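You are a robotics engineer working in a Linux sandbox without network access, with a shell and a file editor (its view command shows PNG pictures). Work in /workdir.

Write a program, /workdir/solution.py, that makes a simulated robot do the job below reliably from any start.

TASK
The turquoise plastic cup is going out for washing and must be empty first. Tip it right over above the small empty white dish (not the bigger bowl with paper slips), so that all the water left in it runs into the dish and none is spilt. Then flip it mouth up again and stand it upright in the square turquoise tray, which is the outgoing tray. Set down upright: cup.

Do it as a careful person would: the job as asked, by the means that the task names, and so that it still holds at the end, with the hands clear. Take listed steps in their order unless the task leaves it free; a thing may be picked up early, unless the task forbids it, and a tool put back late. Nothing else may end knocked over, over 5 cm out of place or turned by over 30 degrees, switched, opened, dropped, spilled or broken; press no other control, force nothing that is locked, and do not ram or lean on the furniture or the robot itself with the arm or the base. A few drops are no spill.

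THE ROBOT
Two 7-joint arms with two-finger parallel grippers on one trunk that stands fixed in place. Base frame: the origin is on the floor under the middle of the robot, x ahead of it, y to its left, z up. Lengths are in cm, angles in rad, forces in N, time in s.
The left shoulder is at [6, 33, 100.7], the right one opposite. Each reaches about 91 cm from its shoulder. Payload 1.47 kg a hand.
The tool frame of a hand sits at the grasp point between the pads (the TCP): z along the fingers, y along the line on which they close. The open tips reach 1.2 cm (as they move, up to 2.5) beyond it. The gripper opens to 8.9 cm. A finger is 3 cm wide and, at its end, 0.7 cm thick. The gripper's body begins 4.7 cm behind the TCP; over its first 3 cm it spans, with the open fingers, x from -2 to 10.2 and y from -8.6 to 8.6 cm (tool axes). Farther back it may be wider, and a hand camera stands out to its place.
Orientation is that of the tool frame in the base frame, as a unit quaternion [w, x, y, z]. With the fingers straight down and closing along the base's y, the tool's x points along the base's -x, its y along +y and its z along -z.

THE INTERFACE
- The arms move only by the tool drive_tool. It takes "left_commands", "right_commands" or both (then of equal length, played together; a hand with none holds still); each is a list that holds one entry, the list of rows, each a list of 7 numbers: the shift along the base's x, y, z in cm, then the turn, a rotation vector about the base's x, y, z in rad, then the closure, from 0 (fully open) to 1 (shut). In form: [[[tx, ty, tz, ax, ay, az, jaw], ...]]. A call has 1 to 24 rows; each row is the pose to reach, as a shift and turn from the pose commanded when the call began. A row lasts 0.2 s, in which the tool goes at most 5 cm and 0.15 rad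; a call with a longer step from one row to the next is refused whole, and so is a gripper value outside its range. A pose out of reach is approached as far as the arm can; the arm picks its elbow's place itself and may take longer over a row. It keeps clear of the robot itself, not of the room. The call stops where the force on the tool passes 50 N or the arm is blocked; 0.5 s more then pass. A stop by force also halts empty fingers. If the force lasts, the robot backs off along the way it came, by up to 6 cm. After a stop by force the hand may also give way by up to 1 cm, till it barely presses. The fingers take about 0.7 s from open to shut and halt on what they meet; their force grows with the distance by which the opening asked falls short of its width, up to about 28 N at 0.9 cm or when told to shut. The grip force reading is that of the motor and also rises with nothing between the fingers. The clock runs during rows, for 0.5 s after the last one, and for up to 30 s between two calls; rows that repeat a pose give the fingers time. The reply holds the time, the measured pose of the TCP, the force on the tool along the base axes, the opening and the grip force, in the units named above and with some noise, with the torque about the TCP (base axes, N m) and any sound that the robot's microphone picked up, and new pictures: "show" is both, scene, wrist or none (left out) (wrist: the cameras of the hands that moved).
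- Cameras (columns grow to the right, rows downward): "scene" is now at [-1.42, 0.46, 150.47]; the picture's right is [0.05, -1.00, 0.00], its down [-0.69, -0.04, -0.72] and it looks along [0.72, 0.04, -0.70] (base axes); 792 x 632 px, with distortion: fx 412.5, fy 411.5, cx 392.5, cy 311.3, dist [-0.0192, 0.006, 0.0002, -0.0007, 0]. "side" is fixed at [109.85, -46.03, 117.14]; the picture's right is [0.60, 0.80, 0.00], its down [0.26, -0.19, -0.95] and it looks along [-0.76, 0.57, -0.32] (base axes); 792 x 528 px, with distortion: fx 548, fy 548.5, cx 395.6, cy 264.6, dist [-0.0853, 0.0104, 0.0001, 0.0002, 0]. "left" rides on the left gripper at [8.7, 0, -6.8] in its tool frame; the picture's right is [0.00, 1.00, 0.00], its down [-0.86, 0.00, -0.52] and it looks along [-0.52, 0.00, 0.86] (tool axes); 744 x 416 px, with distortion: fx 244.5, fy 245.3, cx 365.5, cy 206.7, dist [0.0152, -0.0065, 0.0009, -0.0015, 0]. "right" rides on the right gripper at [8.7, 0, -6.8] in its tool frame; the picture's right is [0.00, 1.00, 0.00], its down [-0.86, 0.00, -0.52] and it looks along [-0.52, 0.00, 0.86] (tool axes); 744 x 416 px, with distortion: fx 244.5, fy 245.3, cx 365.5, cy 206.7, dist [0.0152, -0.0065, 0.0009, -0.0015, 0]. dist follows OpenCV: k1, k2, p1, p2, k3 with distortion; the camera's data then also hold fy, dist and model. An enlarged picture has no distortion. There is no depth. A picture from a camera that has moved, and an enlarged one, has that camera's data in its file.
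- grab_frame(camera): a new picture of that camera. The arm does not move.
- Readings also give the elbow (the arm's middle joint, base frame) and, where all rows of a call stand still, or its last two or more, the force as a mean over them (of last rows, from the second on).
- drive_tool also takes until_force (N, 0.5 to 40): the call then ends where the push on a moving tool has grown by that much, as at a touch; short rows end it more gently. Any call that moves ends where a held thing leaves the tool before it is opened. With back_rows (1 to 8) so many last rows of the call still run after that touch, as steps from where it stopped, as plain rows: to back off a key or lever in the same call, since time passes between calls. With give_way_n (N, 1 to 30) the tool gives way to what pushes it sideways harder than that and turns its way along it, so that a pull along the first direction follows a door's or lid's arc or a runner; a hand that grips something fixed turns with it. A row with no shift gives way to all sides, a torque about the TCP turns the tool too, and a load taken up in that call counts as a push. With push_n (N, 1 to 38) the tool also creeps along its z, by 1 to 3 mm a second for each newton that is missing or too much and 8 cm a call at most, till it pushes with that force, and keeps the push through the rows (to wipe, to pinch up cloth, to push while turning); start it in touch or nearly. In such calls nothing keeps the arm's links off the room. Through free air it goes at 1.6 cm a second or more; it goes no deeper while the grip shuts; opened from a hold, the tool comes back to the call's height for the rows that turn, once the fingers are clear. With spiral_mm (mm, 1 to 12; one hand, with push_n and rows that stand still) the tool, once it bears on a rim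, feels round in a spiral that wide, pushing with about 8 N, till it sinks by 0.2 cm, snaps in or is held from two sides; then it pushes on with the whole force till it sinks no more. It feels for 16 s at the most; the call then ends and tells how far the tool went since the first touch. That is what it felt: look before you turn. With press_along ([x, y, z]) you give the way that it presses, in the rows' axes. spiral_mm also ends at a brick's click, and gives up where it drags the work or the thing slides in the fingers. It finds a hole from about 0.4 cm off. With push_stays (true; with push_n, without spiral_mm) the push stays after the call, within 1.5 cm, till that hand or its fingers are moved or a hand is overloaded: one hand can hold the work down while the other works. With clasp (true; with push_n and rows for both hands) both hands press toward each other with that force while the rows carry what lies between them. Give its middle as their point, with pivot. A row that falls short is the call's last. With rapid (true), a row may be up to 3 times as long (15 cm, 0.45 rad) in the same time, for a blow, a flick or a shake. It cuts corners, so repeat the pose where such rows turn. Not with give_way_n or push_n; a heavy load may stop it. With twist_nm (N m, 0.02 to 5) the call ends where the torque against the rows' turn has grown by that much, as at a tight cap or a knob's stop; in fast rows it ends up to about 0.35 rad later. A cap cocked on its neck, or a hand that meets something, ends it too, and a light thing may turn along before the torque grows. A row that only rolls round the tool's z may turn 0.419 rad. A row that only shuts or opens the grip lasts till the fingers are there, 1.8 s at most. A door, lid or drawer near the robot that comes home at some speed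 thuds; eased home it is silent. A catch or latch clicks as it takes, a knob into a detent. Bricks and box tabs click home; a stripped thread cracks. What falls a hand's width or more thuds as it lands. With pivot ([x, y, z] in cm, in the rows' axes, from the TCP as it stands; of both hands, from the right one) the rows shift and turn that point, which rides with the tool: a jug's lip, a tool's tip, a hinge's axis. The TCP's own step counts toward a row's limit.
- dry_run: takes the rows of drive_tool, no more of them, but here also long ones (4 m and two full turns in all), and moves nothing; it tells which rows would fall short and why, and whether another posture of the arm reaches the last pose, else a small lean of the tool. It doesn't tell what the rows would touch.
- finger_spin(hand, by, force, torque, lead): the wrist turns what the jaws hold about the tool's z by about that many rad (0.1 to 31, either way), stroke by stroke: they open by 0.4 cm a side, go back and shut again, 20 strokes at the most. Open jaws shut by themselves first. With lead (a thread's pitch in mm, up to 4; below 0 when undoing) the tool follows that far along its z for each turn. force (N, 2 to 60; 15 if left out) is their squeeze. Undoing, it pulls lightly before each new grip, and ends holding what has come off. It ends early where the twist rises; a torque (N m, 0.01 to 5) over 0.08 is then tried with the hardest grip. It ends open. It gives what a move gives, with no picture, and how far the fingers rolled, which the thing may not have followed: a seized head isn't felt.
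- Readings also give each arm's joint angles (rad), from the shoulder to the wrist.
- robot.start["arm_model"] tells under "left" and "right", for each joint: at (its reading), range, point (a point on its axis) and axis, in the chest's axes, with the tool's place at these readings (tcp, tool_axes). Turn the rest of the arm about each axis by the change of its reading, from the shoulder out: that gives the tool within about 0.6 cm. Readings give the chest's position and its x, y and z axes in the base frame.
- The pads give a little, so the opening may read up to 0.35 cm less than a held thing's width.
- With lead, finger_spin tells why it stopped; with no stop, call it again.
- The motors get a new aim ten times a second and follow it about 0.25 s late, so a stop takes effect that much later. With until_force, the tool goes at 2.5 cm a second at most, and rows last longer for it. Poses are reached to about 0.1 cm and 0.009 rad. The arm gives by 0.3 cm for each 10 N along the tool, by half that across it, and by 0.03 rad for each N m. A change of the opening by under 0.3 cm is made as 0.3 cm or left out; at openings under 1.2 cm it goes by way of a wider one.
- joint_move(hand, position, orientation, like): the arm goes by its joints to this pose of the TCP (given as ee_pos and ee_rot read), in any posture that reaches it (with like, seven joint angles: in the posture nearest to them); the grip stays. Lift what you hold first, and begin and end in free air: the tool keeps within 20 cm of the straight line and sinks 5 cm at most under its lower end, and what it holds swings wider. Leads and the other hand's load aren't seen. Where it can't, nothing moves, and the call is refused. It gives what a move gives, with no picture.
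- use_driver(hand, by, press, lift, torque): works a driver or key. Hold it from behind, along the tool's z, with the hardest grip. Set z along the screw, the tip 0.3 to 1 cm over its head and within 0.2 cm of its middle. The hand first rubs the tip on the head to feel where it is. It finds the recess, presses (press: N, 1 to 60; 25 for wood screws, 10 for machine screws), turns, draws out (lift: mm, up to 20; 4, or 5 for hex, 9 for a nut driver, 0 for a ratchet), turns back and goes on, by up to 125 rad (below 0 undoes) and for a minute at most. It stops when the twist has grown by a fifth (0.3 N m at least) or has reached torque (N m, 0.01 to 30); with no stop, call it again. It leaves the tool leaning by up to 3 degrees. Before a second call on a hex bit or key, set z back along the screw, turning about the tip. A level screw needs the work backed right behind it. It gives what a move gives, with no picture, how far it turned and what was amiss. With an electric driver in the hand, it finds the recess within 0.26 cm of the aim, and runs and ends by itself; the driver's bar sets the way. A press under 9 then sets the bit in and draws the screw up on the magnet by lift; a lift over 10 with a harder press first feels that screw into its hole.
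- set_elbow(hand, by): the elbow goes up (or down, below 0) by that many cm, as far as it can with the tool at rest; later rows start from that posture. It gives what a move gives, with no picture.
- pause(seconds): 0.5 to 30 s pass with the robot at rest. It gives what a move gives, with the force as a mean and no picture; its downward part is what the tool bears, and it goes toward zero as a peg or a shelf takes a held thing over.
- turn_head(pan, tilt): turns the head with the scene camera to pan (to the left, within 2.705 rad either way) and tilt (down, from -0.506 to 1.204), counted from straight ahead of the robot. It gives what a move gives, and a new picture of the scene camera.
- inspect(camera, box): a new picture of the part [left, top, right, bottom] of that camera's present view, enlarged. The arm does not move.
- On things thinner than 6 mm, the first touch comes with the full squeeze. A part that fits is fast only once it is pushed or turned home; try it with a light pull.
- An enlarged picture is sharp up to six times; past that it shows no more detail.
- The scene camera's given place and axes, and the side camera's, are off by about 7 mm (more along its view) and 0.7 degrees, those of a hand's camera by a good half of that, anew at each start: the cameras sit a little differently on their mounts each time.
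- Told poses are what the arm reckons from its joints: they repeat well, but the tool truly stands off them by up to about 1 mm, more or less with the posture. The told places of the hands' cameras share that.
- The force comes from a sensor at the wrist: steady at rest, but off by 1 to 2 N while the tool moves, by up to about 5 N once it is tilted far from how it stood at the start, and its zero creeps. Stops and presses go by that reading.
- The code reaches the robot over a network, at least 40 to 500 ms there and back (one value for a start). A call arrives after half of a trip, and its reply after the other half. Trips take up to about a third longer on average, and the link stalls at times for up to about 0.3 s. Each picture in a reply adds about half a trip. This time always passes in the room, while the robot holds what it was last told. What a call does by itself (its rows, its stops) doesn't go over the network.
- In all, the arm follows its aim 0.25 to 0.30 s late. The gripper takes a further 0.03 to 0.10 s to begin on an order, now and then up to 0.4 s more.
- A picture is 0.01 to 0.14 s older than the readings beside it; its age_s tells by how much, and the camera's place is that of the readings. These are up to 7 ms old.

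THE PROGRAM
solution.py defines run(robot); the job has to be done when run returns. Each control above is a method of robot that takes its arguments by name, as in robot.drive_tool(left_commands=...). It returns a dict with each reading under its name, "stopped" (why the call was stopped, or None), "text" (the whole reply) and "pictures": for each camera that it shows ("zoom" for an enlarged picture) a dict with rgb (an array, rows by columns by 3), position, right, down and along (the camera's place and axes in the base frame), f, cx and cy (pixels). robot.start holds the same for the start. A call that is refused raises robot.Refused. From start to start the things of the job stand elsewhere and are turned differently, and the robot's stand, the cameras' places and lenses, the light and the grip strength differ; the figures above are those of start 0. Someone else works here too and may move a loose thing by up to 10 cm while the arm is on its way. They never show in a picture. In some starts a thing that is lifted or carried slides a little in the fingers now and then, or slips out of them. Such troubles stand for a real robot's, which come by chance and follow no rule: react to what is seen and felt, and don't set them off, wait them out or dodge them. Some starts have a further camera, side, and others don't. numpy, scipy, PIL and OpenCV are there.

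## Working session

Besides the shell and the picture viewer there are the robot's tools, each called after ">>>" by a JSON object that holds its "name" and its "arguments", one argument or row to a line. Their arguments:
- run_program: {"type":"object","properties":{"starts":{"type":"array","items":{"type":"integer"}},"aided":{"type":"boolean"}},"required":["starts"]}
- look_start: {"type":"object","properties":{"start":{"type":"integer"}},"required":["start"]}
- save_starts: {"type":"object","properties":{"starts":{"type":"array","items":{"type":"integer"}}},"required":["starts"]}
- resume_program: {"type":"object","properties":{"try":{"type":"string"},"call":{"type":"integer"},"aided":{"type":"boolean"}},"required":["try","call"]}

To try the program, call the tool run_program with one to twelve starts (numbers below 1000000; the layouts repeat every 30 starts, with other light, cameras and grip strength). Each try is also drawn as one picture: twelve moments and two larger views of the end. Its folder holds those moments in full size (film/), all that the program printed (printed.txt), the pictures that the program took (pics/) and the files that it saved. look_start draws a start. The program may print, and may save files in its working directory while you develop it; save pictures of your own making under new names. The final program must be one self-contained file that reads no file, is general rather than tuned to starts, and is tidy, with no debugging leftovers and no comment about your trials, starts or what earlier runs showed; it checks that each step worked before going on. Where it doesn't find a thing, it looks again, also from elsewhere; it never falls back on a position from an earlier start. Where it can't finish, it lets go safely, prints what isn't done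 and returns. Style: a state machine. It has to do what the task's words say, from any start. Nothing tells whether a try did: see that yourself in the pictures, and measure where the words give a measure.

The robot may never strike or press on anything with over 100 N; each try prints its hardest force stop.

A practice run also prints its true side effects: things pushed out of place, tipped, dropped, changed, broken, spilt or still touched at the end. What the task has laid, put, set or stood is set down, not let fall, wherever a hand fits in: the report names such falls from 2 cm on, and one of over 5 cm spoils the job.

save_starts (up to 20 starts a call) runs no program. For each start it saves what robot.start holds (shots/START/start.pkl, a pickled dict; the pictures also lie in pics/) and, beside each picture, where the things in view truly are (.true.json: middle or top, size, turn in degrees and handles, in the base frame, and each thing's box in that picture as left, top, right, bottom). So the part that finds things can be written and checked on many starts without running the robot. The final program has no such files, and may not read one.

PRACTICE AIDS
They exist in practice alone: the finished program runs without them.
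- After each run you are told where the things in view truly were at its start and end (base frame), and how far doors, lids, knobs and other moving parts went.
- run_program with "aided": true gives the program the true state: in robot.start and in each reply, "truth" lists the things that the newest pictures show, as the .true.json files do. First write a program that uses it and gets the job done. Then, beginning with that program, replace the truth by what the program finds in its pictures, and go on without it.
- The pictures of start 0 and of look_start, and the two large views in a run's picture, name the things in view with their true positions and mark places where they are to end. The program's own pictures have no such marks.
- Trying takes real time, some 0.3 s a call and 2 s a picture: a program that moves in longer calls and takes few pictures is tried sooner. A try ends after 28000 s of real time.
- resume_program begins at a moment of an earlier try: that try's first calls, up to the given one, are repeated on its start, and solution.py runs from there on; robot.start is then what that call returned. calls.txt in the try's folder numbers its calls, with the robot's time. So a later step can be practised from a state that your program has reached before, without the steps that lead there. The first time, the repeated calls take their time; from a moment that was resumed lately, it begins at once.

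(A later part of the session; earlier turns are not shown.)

View /workdir/pics/a.png

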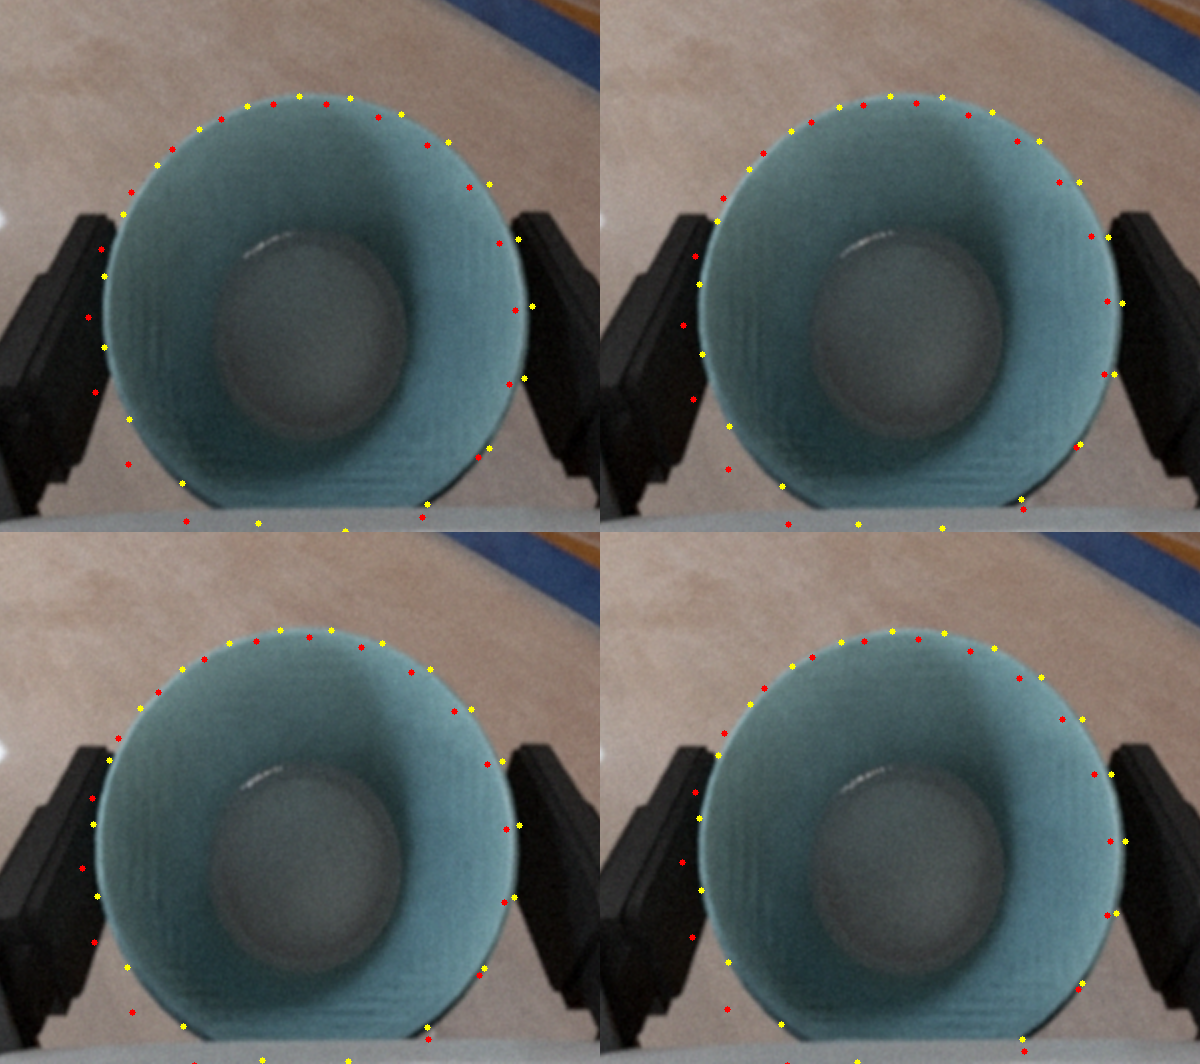

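```bash
cd /workdir; ls; wc -l src/*; cat src/a_head.py src/b_vision.py
```

```text
__pycache__
build.sh
dev
devbuild.sh
pics
runs
shots
solution.py
src
start0
summ.py
   95 src/a_head.py
  387 src/b_vision.py
  385 src/c_plan.py
  126 src/d_rig.py
  524 src/e_job.py
 1517 total
"""Empty the turquoise cup into the small white dish and stand it in the turquoise tray.

One hand takes the cup from the side and rolls it right over above the dish.  If that
hand cannot reach the tray, it stands the empty cup on the mat and the other takes over.
The things are found by fitting their outlines to pictures, anew before every step, and
each motion is first played through on a model of the arm.

Lengths are in cm, angles in rad; places are in the base frame unless said otherwise.
"""
import copy
import itertools
from collections import Counter, namedtuple
from contextlib import suppress

import cv2
import numpy as np
from scipy import ndimage
from scipy.optimize import least_squares
from scipy.spatial.transform import Rotation

HANDS = ("left", "right")
UP = np.array([0.0, 0.0, 1.0])

DESK_Z, MAT_Z, TRAY_FLOOR_Z = 75.0, 75.6, 75.4
CUP_HEIGHT, CUP_RIM_R, CUP_FOOT_R = 8.5, 3.64, 2.7
CUP_FLARE = (CUP_RIM_R - CUP_FOOT_R) / CUP_HEIGHT
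CUP_MIDDLE = 0.5 * CUP_HEIGHT * UP
DISH_R, DISH_TOP_Z = 6.0, 79.2
TRAY_HALF, TRAY_TOP_Z = 5.0, 78.0
WORK_AREA = ((22.0, 104.0), (-44.0, 46.0))


# ------------------------------------------------------------------------- geometry

def unit(v):
    return v / np.linalg.norm(v, axis=-1, keepdims=True)


def xyz(x, y, z):
    return np.stack(np.broadcast_arrays(x, y, z), -1).astype(float)


def turn(vector):
    """Rotation matrices of rotation vectors."""
    vector = np.asarray(vector, float)
    return Rotation.from_rotvec(vector.reshape(-1, 3)).as_matrix().reshape(vector.shape + (3,))


def turn_between(first, second):
    """The rotation vector that takes the first axes to the second."""
    change = second @ np.swapaxes(first, -1, -2)
    return Rotation.from_matrix(change.reshape(-1, 3, 3)).as_rotvec().reshape(change.shape[:-1])


def apply(axes, v):
    return (axes @ np.asarray(v, float)[..., None])[..., 0]


def apart(a, b):
    """Distance seen from above."""
    return np.hypot(a[..., 0] - b[..., 0], a[..., 1] - b[..., 1])


def smooth(share):
    """A share from 0 to 1 that begins and ends gently."""
    return share * share * (3 - 2 * share)


def grid(xs, ys, step):
    x, y = np.meshgrid(np.arange(xs[0], xs[1] + 1e-6, step), np.arange(ys[0], ys[1] + 1e-6, step),
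                       indexing="ij")
    return xyz(x, y, 0.0)


Pose = namedtuple("Pose", "place axes")


def within(frame, pose):
    """A pose that is given in a frame, in the frame's parent."""
    return Pose(frame.place + apply(frame.axes, pose.place), frame.axes @ pose.axes)


def inverse(pose):
    back = np.swapaxes(pose.axes, -1, -2)
    return Pose(-apply(back, pose.place), back)


def between(first, second, share):
    return Pose(first.place + share * (second.place - first.place),
                turn(share * turn_between(first.axes, second.axes)) @ first.axes)


def at_height(pose, z):
    return Pose(xyz(pose.place[..., 0], pose.place[..., 1], z), pose.axes)


# --------------------------------------------------------------------------- seeing

MAT_COLOUR = np.array([-0.12, -0.1, 4.95])


class View:
    """A picture with its camera.  Colours are held as logs: green/red, blue/green, green."""

    def __init__(self, picture):
        self.eye = np.array(picture["position"], float)
        self.axes = np.column_stack([picture["right"], picture["down"], picture["along"]])
        self.focal = np.array([picture["f"], picture.get("fy", picture["f"])])
        self.middle = np.array([picture["cx"], picture["cy"]])
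        self.distortion = picture.get("dist", np.zeros(5))
        blurred = cv2.GaussianBlur(picture["rgb"].astype(np.float32), (0, 0), 0.8)
        red, green, blue = np.moveaxis(np.log(blurred + 3.0), -1, 0)
        self.colours = np.dstack([green - red, blue - green, green])
        self.clear = np.ones(green.shape, np.uint8)
        self.dish = None

    def remount(self, tool, error):
        """Correct a hand's camera for the error of its mount."""
        self.eye = self.eye + tool.axes @ error[:3]
        self.axes = turn(error[3] * self.axes[:, 2]) @ self.axes

    def shifted(self, shift):
        view = copy.copy(self)
        view.eye = self.eye + shift
        return view

    def without(self, hull):
        view = copy.copy(self)
        view.clear = self.clear.copy()
        view.hide(hull, 2)
        return view

    def outside(self, dish):
        """The view that takes all within the dish as hidden by its wall."""
        view = copy.copy(self)
        view.dish = dish
        return view

    def project(self, points):
        """Pixels of points; those far outside the field of view get (-99, -99)."""
        local = (points - self.eye) @ self.axes
        depth = np.maximum(local[..., 2], 1e-3)
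        x, y = local[..., 0] / depth, local[..., 1] / depth
        r2 = x * x + y * y
        k1, k2, p1, p2, k3 = self.distortion
        gain = 1 + r2 * (k1 + r2 * (k2 + r2 * k3))
        bent = np.stack([x * gain + 2 * p1 * x * y + p2 * (r2 + 2 * x * x),
                         y * gain + 2 * p2 * x * y + p1 * (r2 + 2 * y * y)], -1)
        return np.where((r2 < 4.0)[..., None], bent * self.focal + self.middle, -99.0)

    def sample(self, points, layers=None):
        """The colours (or other layers) at points, and whether the picture shows them."""
        shape = points.shape[:-1]
        pixels = self.project(points).reshape(-1, 2).astype(np.float32)
        count = len(pixels)
        pixels = np.pad(pixels, ((0, -count % 1024), (0, 0))).reshape(-1, 1024, 2)
        colours = cv2.remap(self.colours if layers is None else layers, pixels, None, cv2.INTER_LINEAR,
                            borderMode=cv2.BORDER_REPLICATE)
        seen = cv2.remap(self.clear, pixels, None, cv2.INTER_NEAREST).ravel()[:count].reshape(shape) > 0
        if self.dish is not None:
            seen &= (apart(points, self.dish) > DISH_R + 1.0) | (points[..., 2] > DISH_TOP_Z)
        return colours.reshape(-1, 3)[:count].reshape(shape + (3,)), seen

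    def hide(self, points, margin=4):
        """Ignore the part of the picture that the hull of these points covers."""
        pixels = self.project(points)
        hull = cv2.convexHull(pixels[pixels[:, 0] != -99.0].round().astype(np.int32))
        if hull is not None:
            cv2.fillConvexPoly(self.clear, hull, 0)
            cv2.polylines(self.clear, [hull], True, 0, 2 * margin)

    def mat_colour(self, otherwise):
        """The colour of the pale mat, the commonest one on the desk that is not wood."""
        colours, seen = self.sample(grid(*WORK_AREA, 1.0) + MAT_Z * UP)
        colours = colours[seen]
        pale = colours[(colours[:, 0] < 0.0) & (np.abs(colours[:, 1] + 0.1) < 0.2)]
        if len(pale) < 300:
            return otherwise
        return np.median(pale[pale[:, 2] > np.percentile(pale[:, 2], 85) - 0.35], axis=0)


# Points on an outline, the directions out of it and along it, and which points count.
Outline = namedtuple("Outline", "points out along counts")


def ring(angles, radius, height):
    out = xyz(np.cos(angles), np.sin(angles), 0.0)
    return radius * out + height * UP, out, np.cross(UP, out)


def cup_outline(eye):
    """The cup's silhouette in its own frame, for one or many places of the eye."""
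    facing, level = np.arctan2(eye[..., 1:2], eye[..., :1]), eye[..., 2:]
    half = np.arccos(np.clip((CUP_FOOT_R + CUP_FLARE * level) / np.hypot(eye[..., :1], eye[..., 1:2]), -1, 1))

    def arc(of_foot, steps):
        """Points on the rim or the foot: on its far side if that end faces the eye, else on its near side."""
        far = np.where(of_foot, level < 0.0, level > CUP_HEIGHT)
        return ring(facing + np.where(far, np.pi + (np.pi - half) * steps, half * steps),
                    np.where(of_foot, CUP_FOOT_R, CUP_RIM_R)[..., None], np.where(of_foot, 0.1, CUP_HEIGHT)[..., None])

    foot_first = (level < 0.0) & (half < 2.5)
    first, second = arc(foot_first, np.linspace(-0.95, 0.95, 20)), arc(~foot_first, np.linspace(-0.8, 0.8, 6))
    heights = np.tile(np.linspace(0.15, 0.85, 5) * CUP_HEIGHT, 2)[:, None]
    wall, out, _ = ring(facing + half * np.repeat([-1, 1], 5), CUP_FOOT_R + CUP_FLARE * heights, heights)
    points = np.concatenate([first[0], second[0], wall], -2)
    along = np.concatenate([first[2], second[2], unit(UP + CUP_FLARE * out)], -2)
    out = unit(np.cross(along, points - eye[..., None, :]))
    out *= np.sign((out * (points - CUP_MIDDLE)).sum(-1, keepdims=True))
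    return Outline(points, out, along, (np.arange(36) < 20) | (half > 0.5))


def dish_outline(eye):
    return Outline(*ring(np.arange(40) * np.pi / 20, DISH_R, DISH_TOP_Z - MAT_Z), np.ones(40, bool))


def tray_outline(eye):
    """The tray's silhouette: the top of the far walls and the foot of the near ones."""
    _, out, along = ring(np.repeat(np.arange(4), 7) * np.pi / 2, 0.0, 0.0)
    points = TRAY_HALF * out + np.tile(np.linspace(-3.6, 3.6, 7), 4)[:, None] * along
    near = eye @ out.T > TRAY_HALF
    points = points + np.where(near, 0.2, TRAY_TOP_Z - DESK_Z)[..., None] * UP
    return Outline(points, out, along, np.ones(28, bool))


def finger_outline(eye):
    """The edges of the open finger tips that the hand's camera sees, in the tool frame."""
    edges = [((-1.5, 4.5, -1.8), (-1.5, 4.5, 0.6), (-0.6, -0.8, 0.0), 8),
             ((-1.0, 4.5, 1.2), (1.0, 4.5, 1.2), (0.0, -0.8, 0.6), 8),
             ((1.5, 4.85, 1.2), (1.5, 5.05, 1.2), (0.6, 0.0, 0.8), 3),
             ((1.5, 5.25, 0.2), (1.5, 5.25, 0.9), (0.6, 0.8, 0.0), 4)]
    parts = [(np.linspace(a, b, n), np.tile(out, (n, 1)), np.tile(unit(np.subtract(b, a)), (n, 1)))
             for a, b, out, n in edges]
    one = [np.concatenate(part) for part in zip(*parts)]
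    return Outline(*(np.concatenate([part, part * (1, -1, 1)]) for part in one), np.ones(46, bool))


def turned(heading=0.0):
    """The pose of a thing that stands at the origin."""
    return Pose(xyz(0.0 * heading, 0, 0), turn(xyz(0, 0, heading)))


def fallen(tilt_x, tilt_y, lift=0.0):
    """The pose of a cup with this tilt toward x and y that rests within 1 cm of the origin's height."""
    axes = turn(xyz(-tilt_y, tilt_x, 0))
    rise, spread = CUP_MIDDLE[2] * axes[..., 2, 2], np.hypot(axes[..., 0, 2], axes[..., 1, 2])
    height = np.maximum(CUP_FOOT_R * spread + rise, CUP_RIM_R * spread - rise)
    return Pose(xyz(0, 0, height + np.tanh(lift)) - axes @ CUP_MIDDLE, axes)


# cue: weights of the colours whose sum drops by 1 or more from the thing to what is round it.
# sure: the score that a match needs.  rest: its pose about a point at the height foot_z, from
# some values.  guesses: such values to begin with.  inside: radius and height of a ring within
# the outline.  least, most: bounds of the colour on that ring, counted from the mat's.
Kind = namedtuple("Kind", "outline cue sure foot_z rest guesses inside least most")
CUP = Kind(cup_outline, (7.0, 0.0, 0.0), 0.65, MAT_Z, turned, [()],
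           (2.2, 6.0), (0.16, -0.1, -1.4), (0.5, 0.24, 0.2))
DISH = Kind(dish_outline, (5.0, 0.0, 2.5), 0.5, MAT_Z, turned, [()],
            (3.8, 3.6), (0.04, -0.02, -0.1), (0.26, 0.18, 0.8))
TRAY = Kind(tray_outline, (3.0, 0.0, 0.0), 0.6, DESK_Z, turned, np.arange(8)[:, None] * np.pi / 16,
            (3.0, 2.0), (0.38, -0.05, -0.9), (1.0, 0.28, 0.6))
ALL_TILTS = np.concatenate(
    [ring(np.arange(count) * 2 * np.pi / count, np.radians(tilt), 0.0)[0]
     for tilt, count in ((0, 1), (18, 8), (40, 12), (62, 16), (84, 16), (108, 16), (135, 12), (160, 8), (179, 1))])
FALLEN_CUP = Kind(cup_outline, CUP.cue, CUP.sure, TRAY_FLOOR_Z, fallen, ALL_TILTS,
                  (1.8, 4.4), (0.14, -0.1, -1.6), (0.5, 0.24, 0.8))


def as_it_lies(cup):
    """The kind of a fallen cup whose tilt is known; a single view cannot tell it."""
    below = xyz(*(cup.place + cup.axes @ CUP_MIDDLE)[:2], FALLEN_CUP.foot_z)
    return FALLEN_CUP._replace(rest=lambda heading: within(turned(heading), Pose(cup.place - below, cup.axes)),
                               guesses=np.linspace(-0.6, 0.6, 5)[:, None])


def contrast(view, outline, pose, cue, gap):
    """How plainly each point of an outline shows as an edge (0 to 1), and if it is in view."""
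    shape = outline((view.eye - pose.place) @ pose.axes)
    points = pose.place[..., None, :] + shape.points @ pose.axes.T
    step = gap * shape.out @ pose.axes.T
    (inner, inner_seen), (outer, outer_seen) = view.sample(points - step), view.sample(points + step)
    return np.clip((inner - outer) @ cue, 0.0, 1.0), inner_seen & outer_seen & shape.counts


def edge_planes(view, outline, pose, cue, reach):
    """For each point of an outline, the plane through the eye and the best edge near it."""
    shape = outline((view.eye - pose.place) @ pose.axes)
    points = pose.place + shape.points @ pose.axes.T
    out, along = shape.out @ pose.axes.T, shape.along @ pose.axes.T
    offsets = np.linspace(-1.4, 1.4, 57) * reach
    colours, seen = view.sample(points[:, None] + offsets[:, None] * out[:, None])
    drop = -ndimage.gaussian_filter1d(colours @ cue, 2.5, axis=1, order=1, mode="nearest")
    drop *= ndimage.minimum_filter1d(seen, 9, axis=1) * (np.abs(offsets) <= reach)
    best = drop.argmax(axis=1)
    good = shape.counts & (drop.max(axis=1) > 0.025) & (np.abs(offsets[best]) < 0.95 * reach)
    edges = points + offsets[best, None] * out
    return shape.points[good], unit(np.cross(edges - view.eye, along))[good]


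def fit(views, outline, cue, pose_of, values, spread, reaches):
    """Adjust the values until the outline at pose_of(values) lies on edges of the views.

    Nearer views weigh more.  Returns the values and how many points then lie on an edge.
    """
    first = values = np.array(values, float)
    distances = np.linalg.norm([view.eye - pose_of(first).place for view in views], axis=1)
    weights = distances.min() / distances
    for reach in reaches:
        planes = [(view.eye, *edge_planes(view, outline, pose_of(values), cue, reach)) for view in views]

        def misses(trial):
            pose = pose_of(trial)
            return np.concatenate([weight * ((pose.place + points @ pose.axes.T - eye) * normals).sum(-1)
                                   for weight, (eye, points, normals) in zip(weights, planes)])

        values = least_squares(lambda v: np.r_[misses(v), 0.1 * (v - first) / spread], values,
                               loss="cauchy", f_scale=0.25 * reach).x
    return values, int((np.abs(misses(values)) < 0.4 * reaches[-1]).sum())


Found = namedtuple("Found", "place axes score")


def find(views, kind, area=WORK_AREA, least_seen=0.4):
    """The best match of a thing within an area, or None."""
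    places = grid(*area, 0.8).reshape(-1, 3) + kind.foot_z * UP
    radius, height = kind.inside
    probes = np.concatenate([ring(np.arange(n) * 2 * np.pi / n, r, height)[0]
                             for n, r in ((8, radius), (4, radius / 2))])
    alike = shown = 0.0
    for view in views:
        colours, seen = view.sample(places[:, None] + probes)
        colours = colours - view.mat
        alike += (seen & np.all((colours > kind.least) & (colours < kind.most), -1)).sum(-1)
        shown += seen.sum(-1)
    places = places[alike >= 0.5 * np.maximum(shown, 3)]
    if not len(places):
        return None

    def score(pose, gap):
        plain, seen = np.concatenate([contrast(v, kind.outline, pose, kind.cue, gap) for v in views], -1)
        enough = least_seen * seen.shape[-1] / len(views)
        return (plain * seen).sum(-1) / np.maximum(seen.sum(-1) + 2, enough + 2)

    def pose_of(values):
        return within(Pose(xyz(values[0], values[1], kind.foot_z), np.eye(3)), kind.rest(*values[2:]))

    rests = [kind.rest(*values) for values in kind.guesses]
    scores = np.array([score(Pose(places + rest.place, rest.axes), 0.7) for rest in rests])
    ups = np.array([rest.axes[:, 2] for rest in rests])
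    matches = []
    while len(matches) < 3 + len(rests) // 15 and scores.max() > 0.35:
        which, where = np.unravel_index(scores.argmax(), scores.shape)
        values = np.r_[places[where, :2], kind.guesses[which]]
        spread = np.r_[3.0, 3.0, np.ones(len(values) - 2)]
        pose = pose_of(fit(views, kind.outline, kind.cue, pose_of, values, spread, (1.2, 1.0, 0.7, 0.5))[0])
        matches.append(Found(*pose, score(pose, 0.45)))
        scores[np.ix_(ups @ ups[which] > 0.85, apart(places, places[where]) < 3.0)] = 0.0
    return max((match for match in matches if match.score > kind.sure), key=lambda match: match.score, default=None)


def mount_error(pictures, tool):
    """How a hand's camera sits off its told place, seen from the open fingers.

    Returns its shift (tool axes) and roll; both are zero if the fingers are not made out.
    """
    view = View(pictures[0])
    view.colours = np.max([View(picture).colours for picture in pictures], axis=0)
    cue = (0.0, 0.0, -1.5)
    shifts = np.stack(np.meshgrid(*3 * [np.arange(-1.5, 1.51, 0.15)]), -1).reshape(-1, 3)
    plain, seen = contrast(view, finger_outline, Pose(tool.place + shifts @ tool.axes.T, tool.axes), cue, 0.15)
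    shift = shifts[((plain * seen).mean(-1) - 0.01 * (shifts ** 2).sum(-1)).argmax()]

    def pose_of(values):
        axes = turn(values[3] * view.axes[:, 2]) @ tool.axes
        return Pose(view.eye + axes @ ((tool.place - view.eye) @ tool.axes + values[:3]), axes)

    values, hits = fit([view], finger_outline, cue, pose_of, (*shift, 0.0), (2.0, 2.0, 2.0, 0.03), (0.3, 0.2, 0.15))
    return -values if hits >= 28 else np.zeros(4)


def hide_hand(view, tool, width):
    """Mask the fingers, their links and the gripper's body in the hand's own picture."""
    pad = width / 2
    parts = [[(x, y, z) for x in (-1.5, 2.6) for y in (-5.0, 0.0, 5.0) for z in (-4.6, -5.2)]]
    for side in (-1, 1):
        finger = [(pad, 1.7), (pad + 0.9, 1.7), (pad, -2.7), (pad + 1.3, -2.7)]
        link = [(pad - 0.3, -2.0), (pad + 1.6, -1.9), (pad + 3.4, -4.6), (pad - 1.5, -5.0)]
        parts += [[(x, side * y, z) for x in (-1.6, 1.6) for y, z in part] for part in (finger, link)]
    for part in parts:
        view.hide(tool.place + np.array(part) @ tool.axes.T)


def hide_balls(view, middles, radii):
    corners = unit(np.array([step for step in itertools.product((-1.0, 0.0, 1.0), repeat=3) if any(step)]))
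    for middle, radius in zip(middles, radii):
        view.hide(middle + (1.1 * radius + 0.6) * corners, 2)


def cup_hull(cup):
    angles = np.arange(16) * np.pi / 8
    rings = np.concatenate([ring(angles, CUP_FOOT_R, 0.0)[0], ring(angles, CUP_RIM_R + 0.1, CUP_HEIGHT)[0]])
    return cup.place + rings @ cup.axes.T


def tray_hull(tray):
    corners = itertools.product((-TRAY_HALF, TRAY_HALF), (-TRAY_HALF, TRAY_HALF), (DESK_Z, TRAY_TOP_Z))
    return tray.place * (1, 1, 0) + np.array(list(corners)) @ tray.axes.T


def held_cup(view, cup):
    """The pose of the cup between the fingers, where it can slide and nod; None if not made out."""
    view = copy.copy(view)
    view.clear = np.ones_like(view.clear)

    def pose_of(values):
        nod = turn(xyz(0, values[3], 0))
        return within(cup, Pose(values[:3] + CUP_HEIGHT * (UP - nod @ UP), nod))

    def plainness(guess):
        plain, seen = contrast(view, cup_outline, pose_of(np.array(guess)), CUP.cue, 0.25)
        return (plain * seen).sum() - np.square(guess).sum()

    guesses = itertools.product(np.arange(-1.5, 1.6, 0.5), (-0.8, 0.0, 0.8), np.arange(-2.5, 2.6, 0.5), (0.0,))
    values, hits = fit([view], cup_outline, CUP.cue, pose_of, max(guesses, key=plainness),
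                       (3.0, 1.0, 1.0, 0.3), (0.6, 0.3, 0.2))
    return pose_of(values) if hits >= 10 else None


class Desk:
    """What else stands on the desk, carved out of several views, and where the mat is bare."""

    LEVELS = 14

    def __init__(self, views, known):
        self.corner = np.array([WORK_AREA[0][0] - 10.0, WORK_AREA[1][0] - 14.0, MAT_Z])
        self.cells = self.corner + grid((0, 104), (0, 118), 1.0)
        voxels = self.cells[:, :, None] + (1.0 + np.arange(self.LEVELS))[:, None] * UP
        miss = witnesses = wood = mat = shown = 0
        for view in views:
            teal, blue, light = np.moveaxis(view.colours - view.mat, -1, 0)
            dark = (((teal > 0.06) | (blue > 0.1)) & (light < -0.25)) | (light < -1.3)
            woody = (teal < -0.05) & (blue < -0.15) & (light > -1.2)
            pale = (np.abs(teal) < 0.12) & (np.abs(blue) < 0.12) & (light > -0.4)
            marks = np.dstack([ndimage.distance_transform_cdt(~dark), woody, pale]).astype(np.float32)
            values, seen = view.sample(voxels, marks)
            miss, witnesses = np.maximum(miss, seen * values[..., 0]), witnesses + seen
            values, seen = view.sample(self.cells, marks)
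            wood, mat, shown = wood + seen * values[..., 1], mat + seen * values[..., 2], shown + seen
        self.mat = self.depth_in(mat > 0.6 * np.maximum(shown, 2), 1)
        top = self.depth_in(wood + mat > 0.6 * np.maximum(shown, 2), 3)
        unknown = (top > 4.0) & np.all([apart(self.cells, place) > radius for place, radius in known], axis=0)

        # How high a column is dark in all views, to within a few pixels.  Thin parts need more of these.
        height, thin = (np.cumprod((miss < pixels) & (witnesses >= 2), axis=2).sum(axis=2) * unknown
                        for pixels in (2.7, 4.7))
        tall = ((height >= 9) & (top > 10.0)) | ((height >= 4) & (self.mat > 4.0))
        tall = ndimage.binary_propagation(tall, np.ones((3, 3)), tall | (thin >= 9))
        levels = np.arange(40)
        self.to_tall = self.distances(tall[..., None] & (levels <= self.LEVELS))
        self.to_low = self.distances((height >= 3)[..., None] & (levels <= 4))

    @staticmethod
    def depth_in(mask, patches):
        """For each cell, how far it lies inside the hull of the mask's largest patches."""
        labels, count = ndimage.label(ndimage.binary_opening(mask))
        inside = np.zeros(mask.shape, np.uint8)
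        if count:
            sizes = np.bincount(labels.ravel())[1:]
            largest = [k + 1 for k in np.argsort(-sizes)[:patches] if sizes[k] > 0.05 * sizes.max()]
            cells = cv2.findNonZero(np.isin(labels, largest).astype(np.uint8))
            cv2.fillConvexPoly(inside, cv2.convexHull(cells), 1)
        return ndimage.distance_transform_edt(inside)

    @staticmethod
    def distances(solid):
        return ndimage.distance_transform_edt(~solid) if solid.any() else np.full(solid.shape, 99.0)

    def lookup(self, field, points):
        index = (points - self.corner)[..., :field.ndim].round().astype(int)
        return field[tuple(np.moveaxis(np.clip(index, 0, np.array(field.shape) - 1), -1, 0))]
```

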